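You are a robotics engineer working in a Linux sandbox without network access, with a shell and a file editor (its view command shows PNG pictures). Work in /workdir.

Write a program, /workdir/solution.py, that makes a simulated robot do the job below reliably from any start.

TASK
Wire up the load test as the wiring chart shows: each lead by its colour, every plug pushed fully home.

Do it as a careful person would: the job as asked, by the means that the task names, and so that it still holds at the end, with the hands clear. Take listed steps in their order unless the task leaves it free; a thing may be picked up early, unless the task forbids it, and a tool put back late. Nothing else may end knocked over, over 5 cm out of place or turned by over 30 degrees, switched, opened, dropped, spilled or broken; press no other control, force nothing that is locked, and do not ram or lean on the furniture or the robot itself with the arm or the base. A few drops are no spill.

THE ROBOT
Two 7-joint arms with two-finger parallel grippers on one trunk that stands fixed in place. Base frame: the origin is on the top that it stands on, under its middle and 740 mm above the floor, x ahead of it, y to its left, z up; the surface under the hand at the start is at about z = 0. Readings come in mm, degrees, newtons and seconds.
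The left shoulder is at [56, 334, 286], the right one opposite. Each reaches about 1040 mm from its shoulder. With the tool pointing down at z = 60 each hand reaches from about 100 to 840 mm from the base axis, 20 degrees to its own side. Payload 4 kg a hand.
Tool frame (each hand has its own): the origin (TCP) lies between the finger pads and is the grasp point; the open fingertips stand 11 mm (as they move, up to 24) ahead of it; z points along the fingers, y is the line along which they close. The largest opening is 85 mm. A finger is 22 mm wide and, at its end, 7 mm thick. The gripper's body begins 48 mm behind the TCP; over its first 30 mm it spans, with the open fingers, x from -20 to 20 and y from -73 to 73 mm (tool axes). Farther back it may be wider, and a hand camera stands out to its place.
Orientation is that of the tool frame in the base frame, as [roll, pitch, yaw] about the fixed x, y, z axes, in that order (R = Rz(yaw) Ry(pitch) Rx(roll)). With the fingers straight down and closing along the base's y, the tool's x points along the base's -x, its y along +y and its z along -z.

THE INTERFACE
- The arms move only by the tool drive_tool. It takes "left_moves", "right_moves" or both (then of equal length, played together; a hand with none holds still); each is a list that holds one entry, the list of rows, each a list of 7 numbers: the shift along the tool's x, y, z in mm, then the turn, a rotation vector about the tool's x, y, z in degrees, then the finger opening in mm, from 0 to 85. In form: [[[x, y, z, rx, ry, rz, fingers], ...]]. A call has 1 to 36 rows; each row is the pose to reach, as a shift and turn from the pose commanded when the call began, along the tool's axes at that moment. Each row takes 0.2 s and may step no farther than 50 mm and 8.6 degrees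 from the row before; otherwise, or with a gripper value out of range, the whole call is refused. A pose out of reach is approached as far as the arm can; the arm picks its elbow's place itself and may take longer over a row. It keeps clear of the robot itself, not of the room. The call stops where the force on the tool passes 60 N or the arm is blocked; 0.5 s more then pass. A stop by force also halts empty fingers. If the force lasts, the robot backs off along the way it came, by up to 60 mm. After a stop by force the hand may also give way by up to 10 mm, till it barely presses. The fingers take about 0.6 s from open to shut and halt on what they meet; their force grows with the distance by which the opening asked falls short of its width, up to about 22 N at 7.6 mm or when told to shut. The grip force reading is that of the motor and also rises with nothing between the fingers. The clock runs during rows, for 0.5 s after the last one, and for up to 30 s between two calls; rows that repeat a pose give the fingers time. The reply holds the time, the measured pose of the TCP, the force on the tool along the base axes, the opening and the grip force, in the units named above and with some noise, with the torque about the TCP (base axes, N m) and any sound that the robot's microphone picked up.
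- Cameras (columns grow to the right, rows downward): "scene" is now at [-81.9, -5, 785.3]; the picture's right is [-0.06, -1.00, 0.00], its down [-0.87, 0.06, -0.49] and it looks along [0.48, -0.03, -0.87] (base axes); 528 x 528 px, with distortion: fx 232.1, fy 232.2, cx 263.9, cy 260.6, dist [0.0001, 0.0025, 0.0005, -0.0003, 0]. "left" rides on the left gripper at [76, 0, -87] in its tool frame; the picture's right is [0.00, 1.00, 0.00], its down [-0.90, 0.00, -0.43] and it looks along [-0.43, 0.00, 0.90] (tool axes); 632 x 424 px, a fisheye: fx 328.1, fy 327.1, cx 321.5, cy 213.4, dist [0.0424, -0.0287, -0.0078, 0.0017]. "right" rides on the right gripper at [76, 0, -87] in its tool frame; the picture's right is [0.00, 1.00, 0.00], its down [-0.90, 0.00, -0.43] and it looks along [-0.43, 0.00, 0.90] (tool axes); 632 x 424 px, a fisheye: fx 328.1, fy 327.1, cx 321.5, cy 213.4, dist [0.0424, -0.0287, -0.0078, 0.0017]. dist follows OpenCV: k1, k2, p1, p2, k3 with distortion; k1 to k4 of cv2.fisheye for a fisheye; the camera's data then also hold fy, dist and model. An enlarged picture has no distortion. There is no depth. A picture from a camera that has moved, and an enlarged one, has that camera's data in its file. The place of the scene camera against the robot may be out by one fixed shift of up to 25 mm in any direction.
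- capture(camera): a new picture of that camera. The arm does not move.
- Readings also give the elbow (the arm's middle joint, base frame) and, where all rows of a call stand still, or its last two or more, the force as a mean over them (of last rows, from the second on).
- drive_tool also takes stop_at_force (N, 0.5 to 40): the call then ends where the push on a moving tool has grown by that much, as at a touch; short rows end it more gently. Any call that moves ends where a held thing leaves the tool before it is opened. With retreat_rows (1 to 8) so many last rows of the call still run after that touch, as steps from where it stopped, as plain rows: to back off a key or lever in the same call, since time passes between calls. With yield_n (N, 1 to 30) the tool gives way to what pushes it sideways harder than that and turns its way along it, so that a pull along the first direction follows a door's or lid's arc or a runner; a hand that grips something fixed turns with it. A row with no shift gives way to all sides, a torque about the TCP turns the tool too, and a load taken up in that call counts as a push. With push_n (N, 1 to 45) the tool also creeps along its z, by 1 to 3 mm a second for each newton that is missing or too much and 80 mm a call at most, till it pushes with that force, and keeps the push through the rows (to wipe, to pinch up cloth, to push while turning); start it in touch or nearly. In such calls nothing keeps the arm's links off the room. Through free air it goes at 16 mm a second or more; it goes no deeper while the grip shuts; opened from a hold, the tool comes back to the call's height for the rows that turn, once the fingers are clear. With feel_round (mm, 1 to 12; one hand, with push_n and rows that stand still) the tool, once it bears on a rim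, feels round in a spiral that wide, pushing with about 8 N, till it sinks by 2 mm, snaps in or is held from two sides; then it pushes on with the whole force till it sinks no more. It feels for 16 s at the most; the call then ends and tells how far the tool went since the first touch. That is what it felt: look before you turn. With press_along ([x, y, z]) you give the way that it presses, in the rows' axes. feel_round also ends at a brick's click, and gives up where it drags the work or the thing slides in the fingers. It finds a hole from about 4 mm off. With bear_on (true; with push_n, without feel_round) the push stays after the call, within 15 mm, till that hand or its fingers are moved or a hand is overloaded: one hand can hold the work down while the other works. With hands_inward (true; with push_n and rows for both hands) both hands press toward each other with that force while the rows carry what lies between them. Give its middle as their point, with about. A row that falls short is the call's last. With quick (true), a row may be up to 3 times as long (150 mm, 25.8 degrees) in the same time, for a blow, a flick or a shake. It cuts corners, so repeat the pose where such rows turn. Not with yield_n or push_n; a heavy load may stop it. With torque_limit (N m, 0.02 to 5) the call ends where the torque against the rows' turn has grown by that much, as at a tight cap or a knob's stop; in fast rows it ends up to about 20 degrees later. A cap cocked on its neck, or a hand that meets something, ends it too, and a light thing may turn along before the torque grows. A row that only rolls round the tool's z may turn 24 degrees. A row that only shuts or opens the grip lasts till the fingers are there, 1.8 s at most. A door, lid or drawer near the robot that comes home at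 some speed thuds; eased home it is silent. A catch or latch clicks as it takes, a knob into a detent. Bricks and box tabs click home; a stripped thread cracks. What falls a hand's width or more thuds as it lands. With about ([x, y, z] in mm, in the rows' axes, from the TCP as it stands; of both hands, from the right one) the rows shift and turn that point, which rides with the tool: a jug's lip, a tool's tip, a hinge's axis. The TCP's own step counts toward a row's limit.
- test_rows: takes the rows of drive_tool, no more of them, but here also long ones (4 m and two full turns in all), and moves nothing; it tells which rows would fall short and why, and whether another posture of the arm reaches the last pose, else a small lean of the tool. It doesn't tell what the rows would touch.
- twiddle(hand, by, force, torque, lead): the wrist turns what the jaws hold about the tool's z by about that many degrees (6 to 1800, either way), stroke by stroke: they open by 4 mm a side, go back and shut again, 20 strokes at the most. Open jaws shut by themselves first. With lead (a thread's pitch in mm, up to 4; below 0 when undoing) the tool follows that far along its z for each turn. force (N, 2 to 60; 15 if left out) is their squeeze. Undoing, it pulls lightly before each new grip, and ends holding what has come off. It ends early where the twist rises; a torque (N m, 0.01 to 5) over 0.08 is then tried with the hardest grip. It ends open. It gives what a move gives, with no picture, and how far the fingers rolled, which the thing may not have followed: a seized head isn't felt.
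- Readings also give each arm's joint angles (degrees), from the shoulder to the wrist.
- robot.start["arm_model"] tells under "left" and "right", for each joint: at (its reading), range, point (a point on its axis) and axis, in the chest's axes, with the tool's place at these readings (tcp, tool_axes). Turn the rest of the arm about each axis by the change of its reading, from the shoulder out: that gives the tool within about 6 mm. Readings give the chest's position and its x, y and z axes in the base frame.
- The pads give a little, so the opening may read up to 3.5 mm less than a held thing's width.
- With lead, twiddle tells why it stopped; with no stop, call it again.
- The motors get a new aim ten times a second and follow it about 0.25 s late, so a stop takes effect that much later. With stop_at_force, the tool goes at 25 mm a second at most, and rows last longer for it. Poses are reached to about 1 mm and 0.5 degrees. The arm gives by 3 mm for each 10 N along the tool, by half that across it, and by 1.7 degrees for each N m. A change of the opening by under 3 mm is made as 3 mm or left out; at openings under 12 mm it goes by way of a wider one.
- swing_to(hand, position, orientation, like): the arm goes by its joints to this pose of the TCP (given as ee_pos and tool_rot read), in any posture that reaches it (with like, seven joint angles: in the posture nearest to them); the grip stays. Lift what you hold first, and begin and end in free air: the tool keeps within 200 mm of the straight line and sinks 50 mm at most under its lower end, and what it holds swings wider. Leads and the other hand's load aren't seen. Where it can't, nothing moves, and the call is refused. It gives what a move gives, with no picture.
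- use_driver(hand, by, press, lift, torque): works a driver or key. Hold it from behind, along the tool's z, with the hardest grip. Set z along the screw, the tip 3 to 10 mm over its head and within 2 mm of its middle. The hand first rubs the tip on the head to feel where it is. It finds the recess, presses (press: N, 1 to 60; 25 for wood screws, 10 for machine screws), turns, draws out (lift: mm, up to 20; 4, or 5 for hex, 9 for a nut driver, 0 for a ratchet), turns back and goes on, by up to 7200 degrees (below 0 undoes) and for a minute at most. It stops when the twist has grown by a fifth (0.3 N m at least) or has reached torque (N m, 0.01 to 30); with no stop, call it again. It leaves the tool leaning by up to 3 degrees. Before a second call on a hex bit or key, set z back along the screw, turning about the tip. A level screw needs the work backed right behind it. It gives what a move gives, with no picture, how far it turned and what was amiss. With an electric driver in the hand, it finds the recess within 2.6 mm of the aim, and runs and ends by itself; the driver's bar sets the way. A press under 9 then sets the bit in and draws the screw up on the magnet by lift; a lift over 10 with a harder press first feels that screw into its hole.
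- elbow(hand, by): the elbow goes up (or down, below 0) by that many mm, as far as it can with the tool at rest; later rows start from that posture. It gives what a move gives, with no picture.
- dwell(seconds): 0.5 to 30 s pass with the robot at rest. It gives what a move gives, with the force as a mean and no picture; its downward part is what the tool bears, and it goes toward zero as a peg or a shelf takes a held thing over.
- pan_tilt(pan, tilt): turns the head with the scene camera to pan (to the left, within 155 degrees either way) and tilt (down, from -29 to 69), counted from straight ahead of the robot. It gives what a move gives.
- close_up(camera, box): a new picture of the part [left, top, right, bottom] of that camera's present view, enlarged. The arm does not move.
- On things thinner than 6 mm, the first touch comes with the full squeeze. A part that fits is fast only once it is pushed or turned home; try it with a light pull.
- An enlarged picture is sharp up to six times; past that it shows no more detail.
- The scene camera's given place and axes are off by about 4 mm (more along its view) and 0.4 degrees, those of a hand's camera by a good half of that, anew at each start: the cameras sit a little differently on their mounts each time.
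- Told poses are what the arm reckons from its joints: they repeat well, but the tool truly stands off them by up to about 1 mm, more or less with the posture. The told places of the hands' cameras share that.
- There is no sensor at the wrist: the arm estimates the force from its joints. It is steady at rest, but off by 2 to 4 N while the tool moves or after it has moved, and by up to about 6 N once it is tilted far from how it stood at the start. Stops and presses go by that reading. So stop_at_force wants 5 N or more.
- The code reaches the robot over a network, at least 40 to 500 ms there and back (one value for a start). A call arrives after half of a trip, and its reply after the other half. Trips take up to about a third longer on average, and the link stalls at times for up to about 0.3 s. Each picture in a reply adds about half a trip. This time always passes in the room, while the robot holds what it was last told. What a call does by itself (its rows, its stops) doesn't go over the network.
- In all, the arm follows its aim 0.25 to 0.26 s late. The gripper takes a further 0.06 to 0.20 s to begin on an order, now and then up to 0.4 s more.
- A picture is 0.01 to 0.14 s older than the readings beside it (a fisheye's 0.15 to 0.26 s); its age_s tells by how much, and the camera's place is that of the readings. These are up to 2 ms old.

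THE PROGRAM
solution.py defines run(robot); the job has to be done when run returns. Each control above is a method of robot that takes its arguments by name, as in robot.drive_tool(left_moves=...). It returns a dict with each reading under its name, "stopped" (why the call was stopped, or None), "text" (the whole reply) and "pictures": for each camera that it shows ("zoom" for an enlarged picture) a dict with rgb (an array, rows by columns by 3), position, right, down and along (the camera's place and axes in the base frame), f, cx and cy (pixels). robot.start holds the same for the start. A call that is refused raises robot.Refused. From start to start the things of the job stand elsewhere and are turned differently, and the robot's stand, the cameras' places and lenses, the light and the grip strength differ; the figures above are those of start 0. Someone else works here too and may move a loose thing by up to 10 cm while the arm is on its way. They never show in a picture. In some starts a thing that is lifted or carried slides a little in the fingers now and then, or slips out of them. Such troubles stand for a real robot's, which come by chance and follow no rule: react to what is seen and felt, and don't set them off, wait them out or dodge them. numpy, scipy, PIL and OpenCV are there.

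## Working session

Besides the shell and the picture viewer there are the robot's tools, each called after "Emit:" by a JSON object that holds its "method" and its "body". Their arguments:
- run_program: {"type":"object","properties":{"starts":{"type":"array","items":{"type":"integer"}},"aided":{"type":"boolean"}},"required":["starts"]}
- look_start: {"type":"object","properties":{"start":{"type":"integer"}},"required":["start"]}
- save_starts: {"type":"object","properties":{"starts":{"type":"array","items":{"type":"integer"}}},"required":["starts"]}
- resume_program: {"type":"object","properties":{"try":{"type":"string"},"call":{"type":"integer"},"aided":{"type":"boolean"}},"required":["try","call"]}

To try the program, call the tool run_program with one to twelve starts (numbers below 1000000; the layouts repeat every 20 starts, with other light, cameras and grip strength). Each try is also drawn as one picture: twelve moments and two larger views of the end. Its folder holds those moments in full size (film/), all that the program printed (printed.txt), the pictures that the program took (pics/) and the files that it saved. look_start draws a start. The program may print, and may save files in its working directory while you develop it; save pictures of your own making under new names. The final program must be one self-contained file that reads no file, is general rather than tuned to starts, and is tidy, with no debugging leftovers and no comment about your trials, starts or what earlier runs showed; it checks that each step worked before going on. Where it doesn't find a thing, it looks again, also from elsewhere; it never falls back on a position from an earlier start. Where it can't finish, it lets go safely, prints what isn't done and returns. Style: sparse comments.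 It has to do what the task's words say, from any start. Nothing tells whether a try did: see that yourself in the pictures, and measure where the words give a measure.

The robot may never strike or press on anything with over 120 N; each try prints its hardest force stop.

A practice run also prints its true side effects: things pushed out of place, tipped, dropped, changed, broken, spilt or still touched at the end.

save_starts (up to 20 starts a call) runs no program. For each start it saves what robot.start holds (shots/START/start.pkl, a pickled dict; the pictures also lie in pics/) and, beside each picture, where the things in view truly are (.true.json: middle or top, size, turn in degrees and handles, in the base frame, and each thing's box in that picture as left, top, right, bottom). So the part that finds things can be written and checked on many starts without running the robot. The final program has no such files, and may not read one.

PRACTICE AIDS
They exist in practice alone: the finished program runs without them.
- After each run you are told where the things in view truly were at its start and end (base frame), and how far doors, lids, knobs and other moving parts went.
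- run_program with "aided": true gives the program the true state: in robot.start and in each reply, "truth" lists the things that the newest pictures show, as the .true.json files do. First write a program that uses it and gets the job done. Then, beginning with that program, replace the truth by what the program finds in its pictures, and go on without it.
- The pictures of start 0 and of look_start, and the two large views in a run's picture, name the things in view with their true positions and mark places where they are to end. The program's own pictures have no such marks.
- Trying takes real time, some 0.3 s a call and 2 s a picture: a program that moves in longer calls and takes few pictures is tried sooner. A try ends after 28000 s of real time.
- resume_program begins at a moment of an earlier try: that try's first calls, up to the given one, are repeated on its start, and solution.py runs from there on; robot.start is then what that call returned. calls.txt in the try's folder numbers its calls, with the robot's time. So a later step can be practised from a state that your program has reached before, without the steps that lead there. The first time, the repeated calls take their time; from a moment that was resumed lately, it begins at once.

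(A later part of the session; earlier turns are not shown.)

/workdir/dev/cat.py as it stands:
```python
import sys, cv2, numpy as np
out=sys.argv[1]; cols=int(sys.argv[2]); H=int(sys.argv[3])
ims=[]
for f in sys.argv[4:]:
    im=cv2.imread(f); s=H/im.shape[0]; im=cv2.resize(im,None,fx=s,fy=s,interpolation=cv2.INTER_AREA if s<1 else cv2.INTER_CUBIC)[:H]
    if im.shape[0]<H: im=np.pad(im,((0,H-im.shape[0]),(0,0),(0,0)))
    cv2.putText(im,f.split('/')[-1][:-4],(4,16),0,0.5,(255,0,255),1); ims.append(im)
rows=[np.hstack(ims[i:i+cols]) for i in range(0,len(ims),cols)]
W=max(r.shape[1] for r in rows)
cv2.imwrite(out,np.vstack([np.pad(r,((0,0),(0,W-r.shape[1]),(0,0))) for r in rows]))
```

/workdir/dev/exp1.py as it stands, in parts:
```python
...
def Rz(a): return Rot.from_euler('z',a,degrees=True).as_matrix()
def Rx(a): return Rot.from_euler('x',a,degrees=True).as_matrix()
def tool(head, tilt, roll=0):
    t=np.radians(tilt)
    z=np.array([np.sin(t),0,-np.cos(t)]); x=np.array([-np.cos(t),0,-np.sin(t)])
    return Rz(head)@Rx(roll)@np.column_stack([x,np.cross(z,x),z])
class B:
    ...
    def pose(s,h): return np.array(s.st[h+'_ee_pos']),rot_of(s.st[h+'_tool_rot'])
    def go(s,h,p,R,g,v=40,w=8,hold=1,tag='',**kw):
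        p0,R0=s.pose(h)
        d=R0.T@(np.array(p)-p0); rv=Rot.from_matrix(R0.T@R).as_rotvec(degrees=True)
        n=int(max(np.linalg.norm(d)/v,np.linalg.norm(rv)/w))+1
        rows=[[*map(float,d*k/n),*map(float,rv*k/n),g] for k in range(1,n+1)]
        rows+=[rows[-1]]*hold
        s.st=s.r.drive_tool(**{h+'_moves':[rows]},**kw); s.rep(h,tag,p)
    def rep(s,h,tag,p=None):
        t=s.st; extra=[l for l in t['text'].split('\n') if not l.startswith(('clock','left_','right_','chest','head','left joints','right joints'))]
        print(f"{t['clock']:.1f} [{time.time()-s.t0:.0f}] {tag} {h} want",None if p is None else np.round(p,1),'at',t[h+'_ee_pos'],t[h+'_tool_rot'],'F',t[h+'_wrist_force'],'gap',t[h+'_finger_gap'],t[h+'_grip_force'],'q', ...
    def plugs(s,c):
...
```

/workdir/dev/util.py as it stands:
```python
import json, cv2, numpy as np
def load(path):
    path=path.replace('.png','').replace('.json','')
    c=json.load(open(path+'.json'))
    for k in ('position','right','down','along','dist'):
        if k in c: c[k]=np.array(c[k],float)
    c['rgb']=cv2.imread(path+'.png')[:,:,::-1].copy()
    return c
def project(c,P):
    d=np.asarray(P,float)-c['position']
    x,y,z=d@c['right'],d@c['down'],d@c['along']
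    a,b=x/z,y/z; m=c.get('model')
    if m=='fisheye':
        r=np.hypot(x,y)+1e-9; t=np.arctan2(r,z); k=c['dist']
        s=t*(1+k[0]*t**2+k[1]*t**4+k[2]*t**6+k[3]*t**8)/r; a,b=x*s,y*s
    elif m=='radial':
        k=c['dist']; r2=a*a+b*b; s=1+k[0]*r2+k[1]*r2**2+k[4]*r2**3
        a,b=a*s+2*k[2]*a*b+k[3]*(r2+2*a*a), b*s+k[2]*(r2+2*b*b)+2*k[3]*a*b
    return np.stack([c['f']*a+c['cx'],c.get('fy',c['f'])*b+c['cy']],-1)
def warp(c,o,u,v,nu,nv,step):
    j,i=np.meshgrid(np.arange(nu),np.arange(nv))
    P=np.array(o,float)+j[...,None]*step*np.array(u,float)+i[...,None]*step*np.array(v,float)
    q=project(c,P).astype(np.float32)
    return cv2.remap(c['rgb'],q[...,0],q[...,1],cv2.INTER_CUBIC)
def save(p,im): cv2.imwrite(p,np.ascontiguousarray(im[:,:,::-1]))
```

View /workdir/dev/v.png

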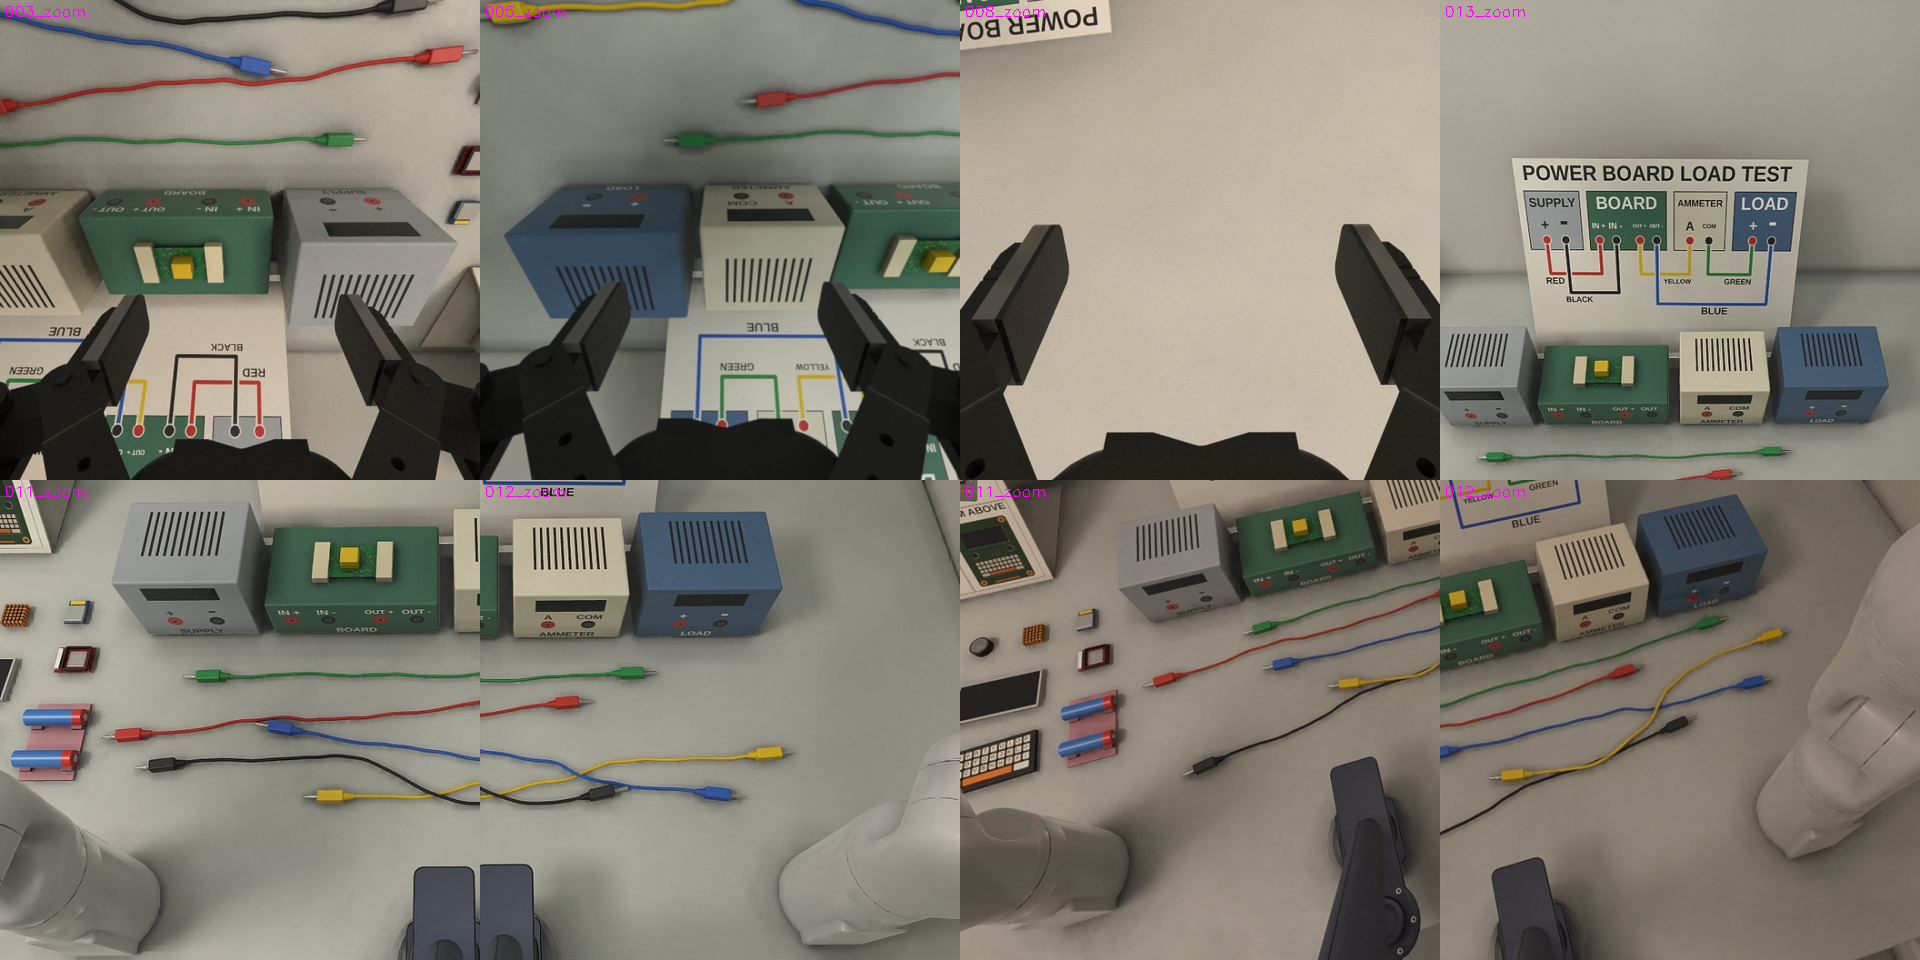

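```bash
cd /workdir; cat > dev/t2.py <<'E'
import pickle, numpy as np
from scipy.spatial.transform import Rotation as Rot
UP=np.array([0,0,1.])
def unit(v): return v/np.linalg.norm(v)
def turn(a,b,axis): return np.degrees(np.arctan2(np.cross(a,b)@axis,a@b))
def wrap(a): return (a+180)%360-180
S=np.array([60,330,285.]); A,B,C=420.8,314.4,309.6
def posture(side,p,R,swing):
    M=np.array([1,side,1.]); z=R[:,2]*M; y=-R[:,1]*M if side<0 else R[:,1]
    W=p*M-C*z; D=np.linalg.norm(W-S); e=(W-S)/D
    n=unit(UP-e*e[2]); t=(A*A-B*B+D*D)/(2*D); s=np.radians(swing)
    E=S+t*e+np.sqrt(max(A*A-t*t,1))*(np.cos(s)*n+np.sin(s)*np.cross(n,e))
    u,f=unit(E-S),unit(W-E); k4=unit(np.cross(u,f)); k6=unit(np.cross(f,z)); k2=unit(np.cross(UP,u))
    q=np.array([-np.degrees(np.arctan2(u[1],u[0])),turn(UP,u,k2),turn(k2,k4,u),turn(u,f,k4),turn(k4,k6,f),turn(f,z,k6),wrap(turn(k6,y,z)+180)])
    return q,E*M
def swing_of(side,p,R,E):
    M=np.array([1,side,1.]); W=(p-C*R[:,2])*M; e=unit(W-S); n=unit(UP-e*e[2]); v=E*M-S
    return np.degrees(np.arctan2(v@np.cross(n,e),v@n))
if __name__=='__main__':
  for s in range(0,20,2):
    d=pickle.load(open(f'shots/{s}/start.pkl','rb'))
    for h,side in (('left',1),('right',-1)):
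        p=np.array(d[h+'_ee_pos']); R=Rot.from_euler('xyz',d[h+'_tool_rot'],degrees=True).as_matrix()
        sw=swing_of(side,p,R,np.array(d[h+'_elbow'])); q,E=posture(side,p,R,sw)
        print(h,round(sw),d[h+'_joint angles'],q.round(0),(E-d[h+'_elbow']).round(0))
E
python3 dev/t2.py
```

```text
left 46 [-46.5, 31.5, -86.2, 81.5, 31.6, 95.2, 144.1] [-50.  31. -90.  83.  31.  96. 143.] [-0. -0. -0.]
right 17 [-10.0, 18.0, -44.7, 90.5, 12.9, 76.7, 143.8] [-14.  17. -49.  92.  13.  77. 143.] [-1. -0. -0.]
left 39 [-41.4, 30.9, -74.4, 91.6, 30.1, 80.6, 144.0] [-44.  30. -78.  93.  30.  81. 143.] [-1. -0. -1.]
right 17 [-7.9, 18.7, -43.9, 88.8, 13.1, 77.8, 142.8] [-11.  18. -48.  90.  14.  78. 142.] [ 0.  0. -1.]
left 1 [20.2, 0.0, -8.9, 94.8, 0.0, 85.1, 150.9] [ -78.    1. -108.   95.    1.   85.  150.] [-0.  0. -1.]
right 6 [23.9, 11.6, -18.4, 82.6, 3.6, 86.3, 137.9] [ 20.  11. -24.  83.   5.  87. 137.] [ 0.  0. -1.]
left 13 [8.6, 20.1, -28.2, 83.2, 9.5, 79.2, 142.8] [  6.  20. -32.  84.  10.  80. 142.] [-0.  0. -1.]
right 32 [-20.3, 31.6, -56.1, 86.0, 26.5, 76.6, 142.1] [-22.  31. -59.  87.  27.  77. 141.] [-1. -0. -1.]
left -6 [7.1, 14.0, 22.5, 84.4, -5.4, 82.6, -164.5] [   4.   14.   18.   84.   -4.   83. -166.] [-0.  0. -0.]
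right 4 [35.3, 16.2, -8.9, 86.2, 2.5, 77.9, 135.7] [ 33.  16. -12.  86.   4.  78. 134.] [ 0.  0. -1.]
left 50 [124.8, -33.8, 74.7, 100.9, 32.5, 89.3, 126.5] [ -53.   33. -104.   99.   32.   90.  126.] [-0. -0. -1.]
right 6 [21.5, 10.3, -19.3, 85.6, 3.4, 84.7, 139.2] [ 17.  10. -25.  86.   4.  85. 138.] [-0. -0. -1.]
left 6 [-11.8, 6.7, -31.3, 91.1, 3.5, 83.3, 160.3] [-20.   6. -41.  92.   4.  84. 159.] [-0.  0. -1.]
right 15 [10.5, 23.6, -30.1, 83.3, 12.0, 76.2, 138.6] [  8.  23. -33.  84.  13.  77. 137.] [-0.  0. -1.]
left 6 [24.4, 11.5, -17.1, 86.4, 3.4, 82.6, 138.3] [ 21.  11. -22.  87.   4.  83. 137.] [-0.  0. -0.]
right -26 [48.4, 19.4, 75.0, 94.0, -19.0, 81.2, -151.2] [  44.   20.   70.   92.  -19.   81. -152.] [-0. -0. -1.]
left -24 [29.6, 25.0, 52.6, 82.2, -19.8, 82.4, -157.0] [  27.   26.   49.   81.  -19.   82. -158.] [-1.  0. -1.]
right 2 [43.2, 19.3, -1.6, 85.7, 0.6, 74.9, 135.0] [ 41.  19.  -5.  86.   2.  75. 134.] [ 0.  0. -1.]
left 4 [1.9, 6.0, -16.2, 88.7, 1.7, 85.5, 161.8] [ -5.   6. -25.  89.   2.  86. 161.] [ 1. -0. -0.]
right 16 [4.1, 21.7, -35.0, 85.6, 12.7, 76.7, 139.9] [  2.  21. -39.  86.  14.  77. 138.] [-1. -0. -1.]
```

```bash
cd /workdir; cat > dev/exp3.py <<'E'
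import sys; sys.path.insert(0,'/workdir/dev')
from exp1 import *
from t2 import posture, swing_of, wrap, C
SIDE={'left':1,'right':-1}
class B2(B):
    def rep(s,h,tag,p=None):
        t=s.st; extra=[l for l in t['text'].split('\n') if not l.startswith(('clock','left_','right_','chest','head','left joints','right joints'))]
        pp,R=s.pose(h)
        print(f"{t['clock']:.1f} [{time.time()-s.t0:.0f}] {tag} {h[0]}",None if p is None else np.round(pp-p,1),t[h+'_ee_pos'],'F',t[h+'_wrist_force'],'g',t[h+'_finger_gap'],'q',np.round(t[h+'_joint angles']).astype(int),'sw',round(swing_of(SIDE[h],pp,R,np.array(t[h+'_elbow']))),extra,flush=True)
    def swing(s,h,p,R,sw=0,tag='swing'):
        q,E=posture(SIDE[h],np.array(p,float),R,sw)
        if abs(q[0])>100: q[0]=wrap(q[0]+180); q[1]*=-1; q[2]=wrap(q[2]+180)
        print('like',q.round())
        try:
            s.st=s.r.swing_to(hand=h,position=[float(v) for v in p],orientation=[float(v) for v in Rot.from_matrix(R).as_euler('xyz',degrees=True)],like=[float(v) for v in q]); s.rep(h,tag,p)
        except s.r.Refused as e: print('refused',e)
    def park(s,h):
        R=tool(25*SIDE[h],30); s.swing(h,np.array([280,330*SIDE[h],760])+C*R[:,2],R,0,'park')
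    def look(s): s.r.close_up(camera='scene',box=[170,170,400,400])
def job(b,h,plug,sock,tilt,delta,land,sw,low=2,roll=0,hang=True,gap=32):
    c,a=plug; c=np.array([c[0],c[1],6.]); a+=delta
    tip=np.array([-1.5,0,low+11*np.sin(np.radians(tilt))-6]); off=tip-24*tool(0,tilt)[:,2]
    R=tool(a,tilt); p=c+Rz(a)@off
    b.swing(h,p+[0,0,200],R,sw)
    b.go(h,p-70*R[:,2],R,gap,tag='over')
    b.r.close_up(camera=h,box=[200,80,440,320])
    b.go(h,p,R,gap,v=15,hold=2,tag='down')
    b.r.close_up(camera=h,box=[255,190,385,320])
    b.go(h,p,R,0,tag='shut')
    b.r.close_up(camera=h,box=[255,190,385,320])
    b.go(h,p-40*R[:,2],R,0,v=20,tag='lift')
    R=tool(0,tilt,roll); home=np.array(sock)-[14,0,0]+Rx(roll)@off
    if hang:
        R0=tool(0,tilt)
        b.go(h,[land[0]+60,land[1],470],R0,0,v=30,w=6,tag='hang')
        b.st=b.r.dwell(seconds=1); b.plugs('red'); b.r.close_up(camera='scene',box=[130,130,400,400])
        b.go(h,[land[0]+60,land[1],410],R0,0,v=15,w=6,tag='touch'); b.plugs('red')
    b.go(h,home+[-45,0,50],R,0,v=25,w=6,tag='carry'); b.plugs('red')
    b.r.close_up(camera=h,box=[240,140,400,300])
    b.go(h,home+[-26,0,0],R,0,v=15,hold=2,tag='pre')
    b.go(h,home+[-26,0,0],R,0,v=15,hold=2,tag='pre')
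    b.r.close_up(camera=h,box=[255,210,385,340])
    return home,R
def away(b,h):
    p,R=b.pose(h)
    b.go(h,p,R,22,tag='open',hold=2)
    b.go(h,p-60*R[:,2],R,22,v=20,tag='away'); b.r.close_up(camera=h,box=[200,80,440,320])
    b.go(h,p-60*R[:,2]+[0,0,120],R,22,tag='up'); b.park(h); b.look()
def press(b,h,n,rows=5,**kw):
    p,R=b.pose(h)
    b.st=b.r.drive_tool(**{h+'_moves':[[[0,0,0,0,0,0,0]]*rows]},push_n=n,press_along=[float(v) for v in R.T@[1,0,0]],**kw); b.rep(h,f'press{n}')
def run(robot):
    b=B2(robot)
    for h in SIDE:
        p,R=b.pose(h); b.go(h,[min(p[0],420),p[1],420],R,32,tag='up'); b.park(h)
    h='right'; P=b.plugs('red')
    home,R=job(b,h,max(P,key=lambda q:q[0][1]),[345.6,312,36],22,-25,(220,40),25)
    b.go(h,home+[-6,0,0],R,0,v=4,hold=0,tag='enter',stop_at_force=8); b.plugs('red')
    for k in range(3): press(b,h,24); b.plugs('red')
    p,R=b.pose(h)
    b.go(h,p+[-12,0,0],R,0,v=2,hold=0,tag='pull',stop_at_force=8); b.plugs('red')
    b.go(h,b.pose(h)[0]+[-12,0,0],R,0,v=2,hold=0,tag='pull',stop_at_force=20); b.plugs('red')
    for k in range(2): press(b,h,24); b.plugs('red')
    away(b,h)
    h='left'; P=b.plugs('green')
    home,R=job(b,h,min(P,key=lambda q:q[0][1]),[368,-211+2.5,36+2.5],28,40,(250,60),15,low=4.2,gap=38)
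    b.go(h,home+[-6,0,0],R,0,v=4,hold=0,tag='enter',stop_at_force=8); b.plugs('red')
    b.r.close_up(camera=h,box=[255,210,385,340])
    press(b,h,24,feel_round=4); b.plugs('red')
    b.r.close_up(camera=h,box=[255,210,385,340])
    away(b,h)
    h='left'; P=b.plugs('black')
    home,R=job(b,h,min(P,key=lambda q:q[0][1]),[368,135,36],18,30,(250,60),15,hang=False,roll=20)
    b.go(h,home+[12,0,0],R,0,v=3,hold=0,tag='enter',stop_at_force=26); b.plugs('red')
    away(b,h)
E
cp dev/exp3.py solution.py
```

```text
(no output)
```

Emit:
{"method": "run_program", "body": {"starts": [2], "aided": true}}

```text
start 2: the program ran to its end; ended at 128 s after 103 calls; force stops 0; side effects: none; picture: runs/006_start2/film.png
truly, at the start (base frame, mm): red test lead middle [289.0, 17.0, 2.0]; red plug middle [287.0, 232.0, 6.0], turned 76.0 degrees; red plug middle [290.0, -198.0, 6.0], turned 49.0 degrees; black test lead middle [198.0, 123.0, 2.0]; black plug middle [180.0, 337.0, 6.0], turned 130.0 degrees; black plug middle [216.0, -91.0, 6.0], turned 79.0 degrees; yellow test lead middle [151.0, 50.0, 2.0]; yellow plug middle [152.0, 265.0, 6.0], turned 139.0 degrees; yellow plug middle [149.0, -165.0, 6.0], turned 117.0 degrees; green test lead middle [326.0, -34.0, 2.0]; green plug middle [324.0, 181.0, 6.0], turned 51.0 degrees; green plug middle [330.0, -249.0, 6.0], turned 91.0 degrees; blue test lead middle [250.0, -61.0, 2.0]; blue plug middle [250.0, 154.0, 6.0], turned 114.0 degrees; blue plug middle [248.0, -276.0, 6.0], turned 55.0 degrees; bench supply middle [401.0, 288.0, 58.0], turned -89.0 degrees
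truly, at the end (base frame, mm): red test lead middle [202.0, 238.0, 16.0]; red plug middle [344.0, 320.0, 36.0], turned -37.0 degrees; red plug middle [263.0, 113.0, 10.0], turned -33.0 degrees; black test lead middle [213.0, 164.0, 8.0]; black plug middle [181.0, 338.0, 6.0], turned 41.0 degrees; black plug middle [358.0, 134.0, 36.0], turned -92.0 degrees; yellow test lead middle [151.0, 50.0, 2.0]; yellow plug middle [152.0, 265.0, 6.0], turned 175.0 degrees; yellow plug middle [149.0, -165.0, 6.0], turned 101.0 degrees; green test lead middle [231.0, -94.0, 9.0]; green plug middle [238.0, 103.0, 8.0], turned -18.0 degrees; green plug middle [358.0, -211.0, 36.0], turned -88.0 degrees; blue test lead middle [249.0, -61.0, 2.0]; blue plug middle [250.0, 154.0, 6.0], turned 91.0 degrees; blue plug middle [248.0, -276.0, 6.0], turned 57.0 degrees; bench supply middle [416.0, 288.0, 58.0], turned -97.0 degrees
[196.9, -63.6, 95.6] F [-1.2, 0.0, -0.3] g 32.0 q [ 56  28 -26 126  60  22 100] sw 13 []
107.8 [146] down l [ 0.1  1.3 -0.5] [210.4, -79.6, 27.7] F [-1.1, 0.0, -2.2] g 32.0 q [ 69  37  -7 125  87  11  74] sw 6 []
108.9 [149] shut l [ 0.9 -1.1  0.5] [211.2, -82.0, 28.7] F [-1.1, 0.2, -1.8] g 12.2 q [ 68  37  -8 125  85  11  76] sw 6 []
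110.5 [153] lift l [-0.9  0.5 -0.1] [202.0, -70.5, 66.2] F [-2.5, -0.2, -1.9] g 12.2 q [ 62  32 -18 126  70  17  92] sw 11 []
113.2 [159] carry l [0.3 0.5 0.2] [300.4, 127.9, 107.1] F [-2.2, 0.2, 0.0] g 12.2 q [ 55  27 -12 125  42  48  83] sw 7 []
[('red plug', [344.0, 320.0, 36.0]), ('red plug', [258.0, 111.0, 12.0]), ('black plug', [181.0, 338.0, 6.0]), ('black plug', [314.0, 135.0, 86.0]), ('yellow plug', [152.0, 265.0, 6.0]), ('yellow plug', [149.0, -165.0, 6.0]), ('green plug', [235.0, 94.0, 12.0]), ('green plug', [358.0, -211.0, 36.0]), ('blue plug', [250.0, 154.0, 6.0]), ('blue plug', [248.0, -276.0, 6.0]), ('board fixture', [423.0, 103.0, 44.0])]
115.3 [166] pre l [-0.4 -0.3 -0.4] [318.7, 127.1, 56.5] F [-2.3, 1.4, 1.3] g 12.2 q [ 56  36  -8 126  50  40  75] sw 6 []
116.5 [167] pre l [ 0.6 -0.3  0.3] [319.7, 127.1, 57.2] F [-0.6, 1.6, -0.5] g 12.2 q [ 55  35  -8 126  50  40  76] sw 6 []
120.0 [176] enter l [-13.   -1.1   0.1] [344.1, 126.3, 57.0] F [-3.2, -1.0, -1.5] g 12.2 q [ 52  36  -8 123  50  41  80] sw 6 ['heard: snap', "stopped in row 13 (left hand): the force on the tool changed by as much as was asked; the commanded pose now lies on the row's line, as far along as the tool got"]
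[('red plug', [344.0, 320.0, 36.0]), ('red plug', [263.0, 113.0, 10.0]), ('black plug', [181.0, 338.0, 6.0]), ('black plug', [358.0, 134.0, 36.0]), ('yellow plug', [152.0, 265.0, 6.0]), ('yellow plug', [149.0, -165.0, 6.0]), ('green plug', [238.0, 103.0, 8.0]), ('green plug', [358.0, -211.0, 36.0]), ('blue plug', [250.0, 154.0, 6.0]), ('blue plug', [248.0, -276.0, 6.0]), ('board fixture', [424.0, 103.0, 44.0])]
121.5 [179] open l [-0.3  1.6 -0.1] [343.8, 127.9, 56.9] F [-1.6, 0.8, -1.3] g 22.1 q [ 52  36  -8 123  51  41  79] sw 6 []
123.0 [179] away l [-0.  -0.7 -0.1] [325.9, 106.3, 110.7] F [-0.1, 2.4, -0.2] g 22.1 q [ 51  30 -14 119  41  51  87] sw 8 []
124.8 [182] up l [0.7 0.5 0.5] [326.6, 107.5, 231.3] F [-0.9, 2.1, -0.6] g 22.1 q [ 47  16 -19 110  32  68 103] sw 7 []
like [  0. -12.   0.  90.  13.  74. 155.]
128.1 [184] park l [0.2 0.2 0.3] [420.5, 395.6, 492.2] F [-1.3, 0.9, -0.4] g 22.1 q [  2 -12   2  90  13  74 154] sw 2 []
```

```bash
cd /workdir; python3 - <<'E'
import re
prev={}
for l in open('runs/006_start2/printed.txt'):
    if l.startswith("[('"):
        T=eval(l); cur={}
        for n,c in T:
            k=n+('2' if n in cur else ''); cur[k]=c
        print('    ',{k:[int(x) for x in v] for k,v in cur.items() if prev.get(k)!=v}); prev.update(cur)
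    else: print(l.strip()[:330])
E
ls runs/006_start2/pics | grep zoom.png | tr '\n' ' '
```

```text
1.6 [1] up l [-0.1 -0.3  0.1] [419.9, 289.4, 420.1] F [-2.4, 2.0, -1.8] g 32.0 q [-48  22 -82  77  22  98 150] sw 34 []
like [  0. -12.   0.  90.  13.  74. 155.]
6.0 [4] park l [-0.2 -0.3  0.1] [420.1, 395.1, 492.0] F [-1.6, 0.1, -1.9] g 32.0 q [  1 -12   1  90  13  74 155] sw 2 []
7.4 [5] up r [-0.1 -0.2  0.6] [419.9, -164.0, 420.6] F [1.1, 0.2, -0.8] g 32.3 q [ -7  16 -45  72  11  97 145] sw 18 []
like [  0. -12.   0.  90.  13.  74. 155.]
10.2 [7] park r [ 0.  -0.8 -0.1] [420.3, -396.2, 491.8] F [0.7, -0.5, 0.6] g 32.3 q [  1 -12   1  91  13  74 154] sw 2 []
     {'red plug': [287, 232, 6], 'red plug2': [290, -198, 6], 'black plug': [180, 337, 6], 'black plug2': [216, -91, 6], 'yellow plug': [152, 265, 6], 'yellow plug2': [149, -165, 6], 'green plug': [324, 181, 6], 'green plug2': [330, -249, 6], 'blue plug': [250, 154, 6], 'blue plug2': [248, -276, 6], 'bench supply': [401, 288, 58]}
like [ 42.  33. -44.  89.  37.  48. 148.]
13.4 [9] swing r [-0.3  0.2 -0.4] [282.3, 219.7, 228.0] F [2.0, -0.3, -0.1] g 32.3 q [ 42  35 -44  88  38  48 148] sw 27 []
14.9 [10] over r [-0.3 -0.4 -0.4] [271.2, 195.3, 92.9] F [0.7, -0.2, 0.8] g 32.3 q [ 49  41 -30 103  53  26 130] sw 21 []
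17.1 [12] down r [0.2 0.2 0.4] [282.8, 219.7, 28.8] F [1.6, -1.3, -0.1] g 32.3 q [ 54  49 -23 100  59  20 125] sw 18 []
18.2 [14] shut r [-0.2  0.4  2.1] [282.4, 219.9, 30.5] F [0.9, -0.4, 2.1] g 12.2 q [ 54  49 -23 100  59  20 125] sw 18 []
19.5 [17] lift r [ 0.5 -0.7 -1.6] [276.7, 205.2, 63.9] F [1.8, -0.5, -1.1] g 12.2 q [ 51  45 -28 102  56  24 128] sw 20 []
23.2 [21] hang r [-0.2  1.  -0.5] [279.8, 41.0, 469.5] F [-0.1, 0.2, -0.4] g 12.2 q [ 53  13 -29  68  28  97 103] sw 11 []
     {'red plug': [292, 41, 446], 'red plug2': [201, 45, 59]}
26.9 [28] touch r [ 0.1  0.3 -0.2] [280.1, 40.3, 409.8] F [-0.2, -1.3, 0.8] g 12.2 q [ 51  12 -29  80  27  86  99] sw 10 []
     {'red plug': [293, 41, 386], 'red plug2': [239, 67, 20], 'bench ammeter': [423, -77, 50]}
31.2 [35] carry r [-0.7  0.6  0.3] [275.4, 312.6, 108.7] F [0.6, -0.6, 0.3] g 12.2 q [ 73  60 -21  53  43  72  81] sw 20 []
     {'red plug': [288, 313, 85], 'red plug2': [236, 73, 8]}
33.2 [40] pre r [ 0.4 -0.2  0.5] [295.5, 311.8, 58.9] F [0.4, -1.5, 0.7] g 12.2 q [ 72  64 -20  54  44  67  81] sw 20 []
34.4 [41] pre r [-0.1  0.2  0.1] [295.0, 312.2, 58.5] F [0.3, -1.0, 1.2] g 12.2 q [ 72  64 -20  54  44  67  80] sw 20 []
36.7 [45] enter r [-8.7  0.8 -1.3] [306.4, 312.8, 57.1] F [-0.6, 0.3, -0.1] g 12.2 q [ 71  65 -20  52  43  68  83] sw 20 ["stopped in row 6 (right hand): the force on the tool changed by as much as was asked; the commanded pose now lies on the row's line, as far along as the tool got"]
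     {'red plug': [319, 313, 33]}
38.4 [48] press24 r None [309.4, 315.3, 57.8] F [-18.7, -1.0, 0.4] g 12.2 q [ 70  65 -21  51  43  68  84] sw 21 []
     {'red plug': [321, 315, 33], 'bench supply': [403, 288, 58]}
40.1 [51] press24 r None [313.7, 316.8, 58.2] F [-21.3, 0.4, 1.8] g 12.2 q [ 69  65 -21  51  43  67  85] sw 21 []
     {'red plug': [325, 317, 34], 'bench supply': [406, 288, 58]}
41.8 [55] press24 r None [333.1, 317.0, 59.5] F [-13.9, 4.2, 0.4] g 12.2 q [ 68  65 -21  49  43  68  87] sw 21 []
     {'red plug': [344, 317, 36], 'bench supply': [416, 288, 58]}
44.2 [58] pull r [11.7 -0.1 -0.3] [332.8, 316.9, 59.2] F [-0.1, 0.7, -1.2] g 12.2 q [ 69  65 -20  50  43  67  85] sw 21 ["stopped in row 7 (right hand): the force on the tool changed by as much as was asked; the commanded pose now lies on the row's line, as far along as the tool got"]
     {}
46.9 [62] pull r [ 1.2  0.2 -0.6] [322.0, 317.1, 58.6] F [0.8, 0.1, -1.1] g 12.2 q [ 69  65 -21  50  43  68  86] sw 21 []
     {'red plug': [333, 317, 35], 'bench supply': [414, 287, 58]}
48.6 [65] press24 r None [333.1, 318.1, 59.5] F [-15.2, -5.3, 2.7] g 12.2 q [ 68  66 -22  48  42  68  88] sw 22 []
     {'red plug': [343, 318, 36], 'bench supply': [416, 288, 58]}
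50.3 [68] press24 r None [333.8, 318.2, 60.0] F [-23.9, -8.1, 4.6] g 12.2 q [ 68  66 -22  47  42  69  89] sw 23 []
     {'red plug': [344, 318, 36]}
53.0 [71] open r [-1.2  0.4 -0.1] [332.6, 318.6, 59.9] F [0.7, -0.1, -1.2] g 22.1 q [ 69  65 -21  49  43  68  87] sw 21 []
54.4 [72] away r [21.5 -2.6 -0.9] [335.8, 315.3, 115.8] F [1.6, 1.6, 0.3] g 22.1 q [ 67  62 -23  45  40  74  92] sw 22 []
56.1 [74] up r [-0.5  0.4  0.7] [313.8, 318.3, 237.4] F [0.9, 0.3, 1.0] g 22.1 q [ 71  58 -23  30  38  91  99] sw 24 []
like [  0. -12.   0.  90.  13.  74. 155.]
60.0 [77] park r [-0.3  0.   0.6] [420.0, -395.4, 492.5] F [0.4, -0.7, -0.6] g 22.1 q [  2 -12   2  90  13  75 154] sw 2 []
     {'red plug': [344, 320, 36]}
like [ 53.  32. -27.  88.  38.  42. 133.]
63.4 [80] swing l [ 0.  -0.3 -0.6] [321.8, -236.5, 230.0] F [-0.4, -0.4, 1.0] g 32.0 q [ 52  33 -27  88  38  42 133] sw 17 []
65.0 [81] over l [-0.2  0.8 -0.1] [300.5, -210.2, 92.3] F [0.0, 0.7, 0.0] g 38.1 q [ 65  39 -10 104  56  19 108] sw 7 []
67.1 [84] down l [ 0.2 -0.6  0.4] [322.0, -236.8, 31.0] F [-1.5, 1.8, -0.1] g 38.1 q [ 67  48  -4  98  61  14 104] sw 4 []
68.3 [86] shut l [ 0.  -1.7  3.6] [321.8, -237.9, 34.2] F [-2.0, 1.9, 2.2] g 12.2 q [ 67  48  -3  99  61  12 103] sw 4 []
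69.6 [89] lift l [ 0.1  1.5 -3.2] [309.8, -220.3, 62.7] F [-0.2, -0.3, -2.4] g 12.2 q [ 66  43  -7 102  59  17 105] sw 6 []
73.8 [95] hang l [-1.   0.2  0.5] [309.0, 60.2, 470.5] F [-0.3, 1.0, -1.3] g 12.2 q [ 53  -3 -15  86  25  86 113] sw 0 []
     {'red plug2': [241, 83, 9], 'green plug': [240, 13, 59], 'green plug2': [327, 60, 442]}
77.4 [102] touch l [ 0.5  0.2 -0.4] [310.5, 60.2, 409.6] F [-0.5, 2.1, -2.1] g 12.2 q [ 52  -3 -15  97  26  76 108] sw 0 []
     {'green plug': [239, 43, 20], 'green plug2': [328, 60, 381], 'board fixture': [423, 103, 44]}
81.7 [109] carry l [ 1.1  1.1 -1.2] [297.3, -207.4, 111.9] F [-0.7, 3.1, -0.5] g 12.2 q [ 73  46 -13  83  46  57  70] sw 11 []
     {'green plug': [225, 47, 7], 'green plug2': [315, -207, 84], 'dummy load': [423, -235, 55]}
83.8 [113] pre l [-0.  -0.8 -0.1] [315.2, -209.3, 63.0] F [-1.3, 2.4, -0.6] g 12.2 q [ 72  51 -12  83  49  52  68] sw 11 []
84.9 [114] pre l [-0.3  0.1  0. ] [314.9, -208.4, 63.1] F [-1.7, 1.5, -0.9] g 12.2 q [ 72  51 -12  83  49  52  68] sw 10 []
86.8 [119] enter l [-10.5  -1.1   0.5] [324.7, -209.6, 63.6] F [-1.5, -1.7, -1.1] g 12.2 q [ 71  51 -11  83  49  51  68] sw 10 ["stopped in row 6 (left hand): the force on the tool changed by as much as was asked; the commanded pose now lies on the row's line, as far along as the tool got"]
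     {'green plug2': [342, -210, 36]}
92.4 [130] press24 l None [350.6, -211.2, 63.5] F [-3.6, -0.6, -0.6] g 12.2 q [ 61  54 -19  75  41  56  84] sw 16 ['the left tool went since the first touch: [21.9, -1.8, -0.4]', 'heard: snap', 'stopped in row 5 (left hand): it sank and bears again, or is held from two sides; the commanded pose is now the measured one']
     {'green plug2': [358, -211, 36], 'dummy load': [424, -235, 55]}
94.2 [134] open l [ 0.  -0.1  0. ] [350.6, -211.3, 63.5] F [-3.0, -0.3, -0.9] g 22.1 q [ 61  54 -19  75  41  56  84] sw 16 []
95.6 [135] away l [-0.5 -0.5  0.2] [331.0, -213.2, 120.5] F [-2.2, 1.3, -1.5] g 22.1 q [ 62  49 -21  73  39  62  86] sw 17 []
97.1 [137] up l [-0.2  0.3  0.4] [331.3, -212.4, 240.7] F [-0.5, 1.7, -0.7] g 22.1 q [ 61  42 -23  63  35  77  94] sw 19 []
like [  0. -12.   0.  90.  13.  74. 155.]
100.9 [139] park l [-0.6  0.8  0.5] [419.7, 396.2, 492.4] F [0.2, 0.4, -0.9] g 22.1 q [  2 -12   2  91  13  74 154] sw 2 []
     {}
like [ 35.  16. -49. 112.  30.  45. 132.]
104.1 [143] swing l [-0.3 -0.2 -0.6] [210.0, -81.1, 227.6] F [-0.9, 1.2, -0.3] g 22.1 q [ 37  18 -47 111  31  44 132] sw 16 []
105.7 [143] over l [-0.4 -0.   0.8] [196.9, -63.6, 95.6] F [-1.2, 0.0, -0.3] g 32.0 q [ 56  28 -26 126  60  22 100] sw 13 []
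107.8 [146] down l [ 0.1  1.3 -0.5] [210.4, -79.6, 27.7] F [-1.1, 0.0, -2.2] g 32.0 q [ 69  37  -7 125  87  11  74] sw 6 []
108.9 [149] shut l [ 0.9 -1.1  0.5] [211.2, -82.0, 28.7] F [-1.1, 0.2, -1.8] g 12.2 q [ 68  37  -8 125  85  11  76] sw 6 []
110.5 [153] lift l [-0.9  0.5 -0.1] [202.0, -70.5, 66.2] F [-2.5, -0.2, -1.9] g 12.2 q [ 62  32 -18 126  70  17  92] sw 11 []
113.2 [159] carry l [0.3 0.5 0.2] [300.4, 127.9, 107.1] F [-2.2, 0.2, 0.0] g 12.2 q [ 55  27 -12 125  42  48  83] sw 7 []
     {'red plug2': [258, 111, 12], 'black plug': [181, 338, 6], 'black plug2': [314, 135, 86], 'green plug': [235, 94, 12]}
115.3 [166] pre l [-0.4 -0.3 -0.4] [318.7, 127.1, 56.5] F [-2.3, 1.4, 1.3] g 12.2 q [ 56  36  -8 126  50  40  75] sw 6 []
116.5 [167] pre l [ 0.6 -0.3  0.3] [319.7, 127.1, 57.2] F [-0.6, 1.6, -0.5] g 12.2 q [ 55  35  -8 126  50  40  76] sw 6 []
120.0 [176] enter l [-13.   -1.1   0.1] [344.1, 126.3, 57.0] F [-3.2, -1.0, -1.5] g 12.2 q [ 52  36  -8 123  50  41  80] sw 6 ['heard: snap', "stopped in row 13 (left hand): the force on the tool changed by as much as was asked; the commanded pose now lies on the row's line, as far along as the tool got"]
     {'red plug2': [263, 113, 10], 'black plug2': [358, 134, 36], 'green plug': [238, 103, 8], 'board fixture': [424, 103, 44]}
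121.5 [179] open l [-0.3  1.6 -0.1] [343.8, 127.9, 56.9] F [-1.6, 0.8, -1.3] g 22.1 q [ 52  36  -8 123  51  41  79] sw 6 []
123.0 [179] away l [-0.  -0.7 -0.1] [325.9, 106.3, 110.7] F [-0.1, 2.4, -0.2] g 22.1 q [ 51  30 -14 119  41  51  87] sw 8 []
124.8 [182] up l [0.7 0.5 0.5] [326.6, 107.5, 231.3] F [-0.9, 2.1, -0.6] g 22.1 q [ 47  16 -19 110  32  68 103] sw 7 []
like [  0. -12.   0.  90.  13.  74. 155.]
128.1 [184] park l [0.2 0.2 0.3] [420.5, 395.6, 492.2] F [-1.3, 0.9, -0.4] g 22.1 q [  2 -12   2  90  13  74 154] sw 2 []
009_zoom.png 012_zoom.png 014_zoom.png 020_zoom.png 025_zoom.png 028_zoom.png 048_zoom.png 052_zoom.png 056_zoom.png 059_zoom.png 061_zoom.png 067_zoom.png 072_zoom.png 075_zoom.png 079_zoom.png 083_zoom.png 086_zoom.png 090_zoom.png 094_zoom.png 097_zoom.png 099_zoom.png 103_zoom.png 106_zoom.png 112_zoom.png 116_zoom.png 
```

```bash
cd /workdir; P=runs/006_start2/pics; python3 dev/cat.py dev/v.png 5 380 $(for n in 009 012 020 025 028 052 056 059 061 072 075 083 086 090 094 097 099 103 106 116; do echo $P/${n}_zoom.png; done)
```

```text
(no output)
```

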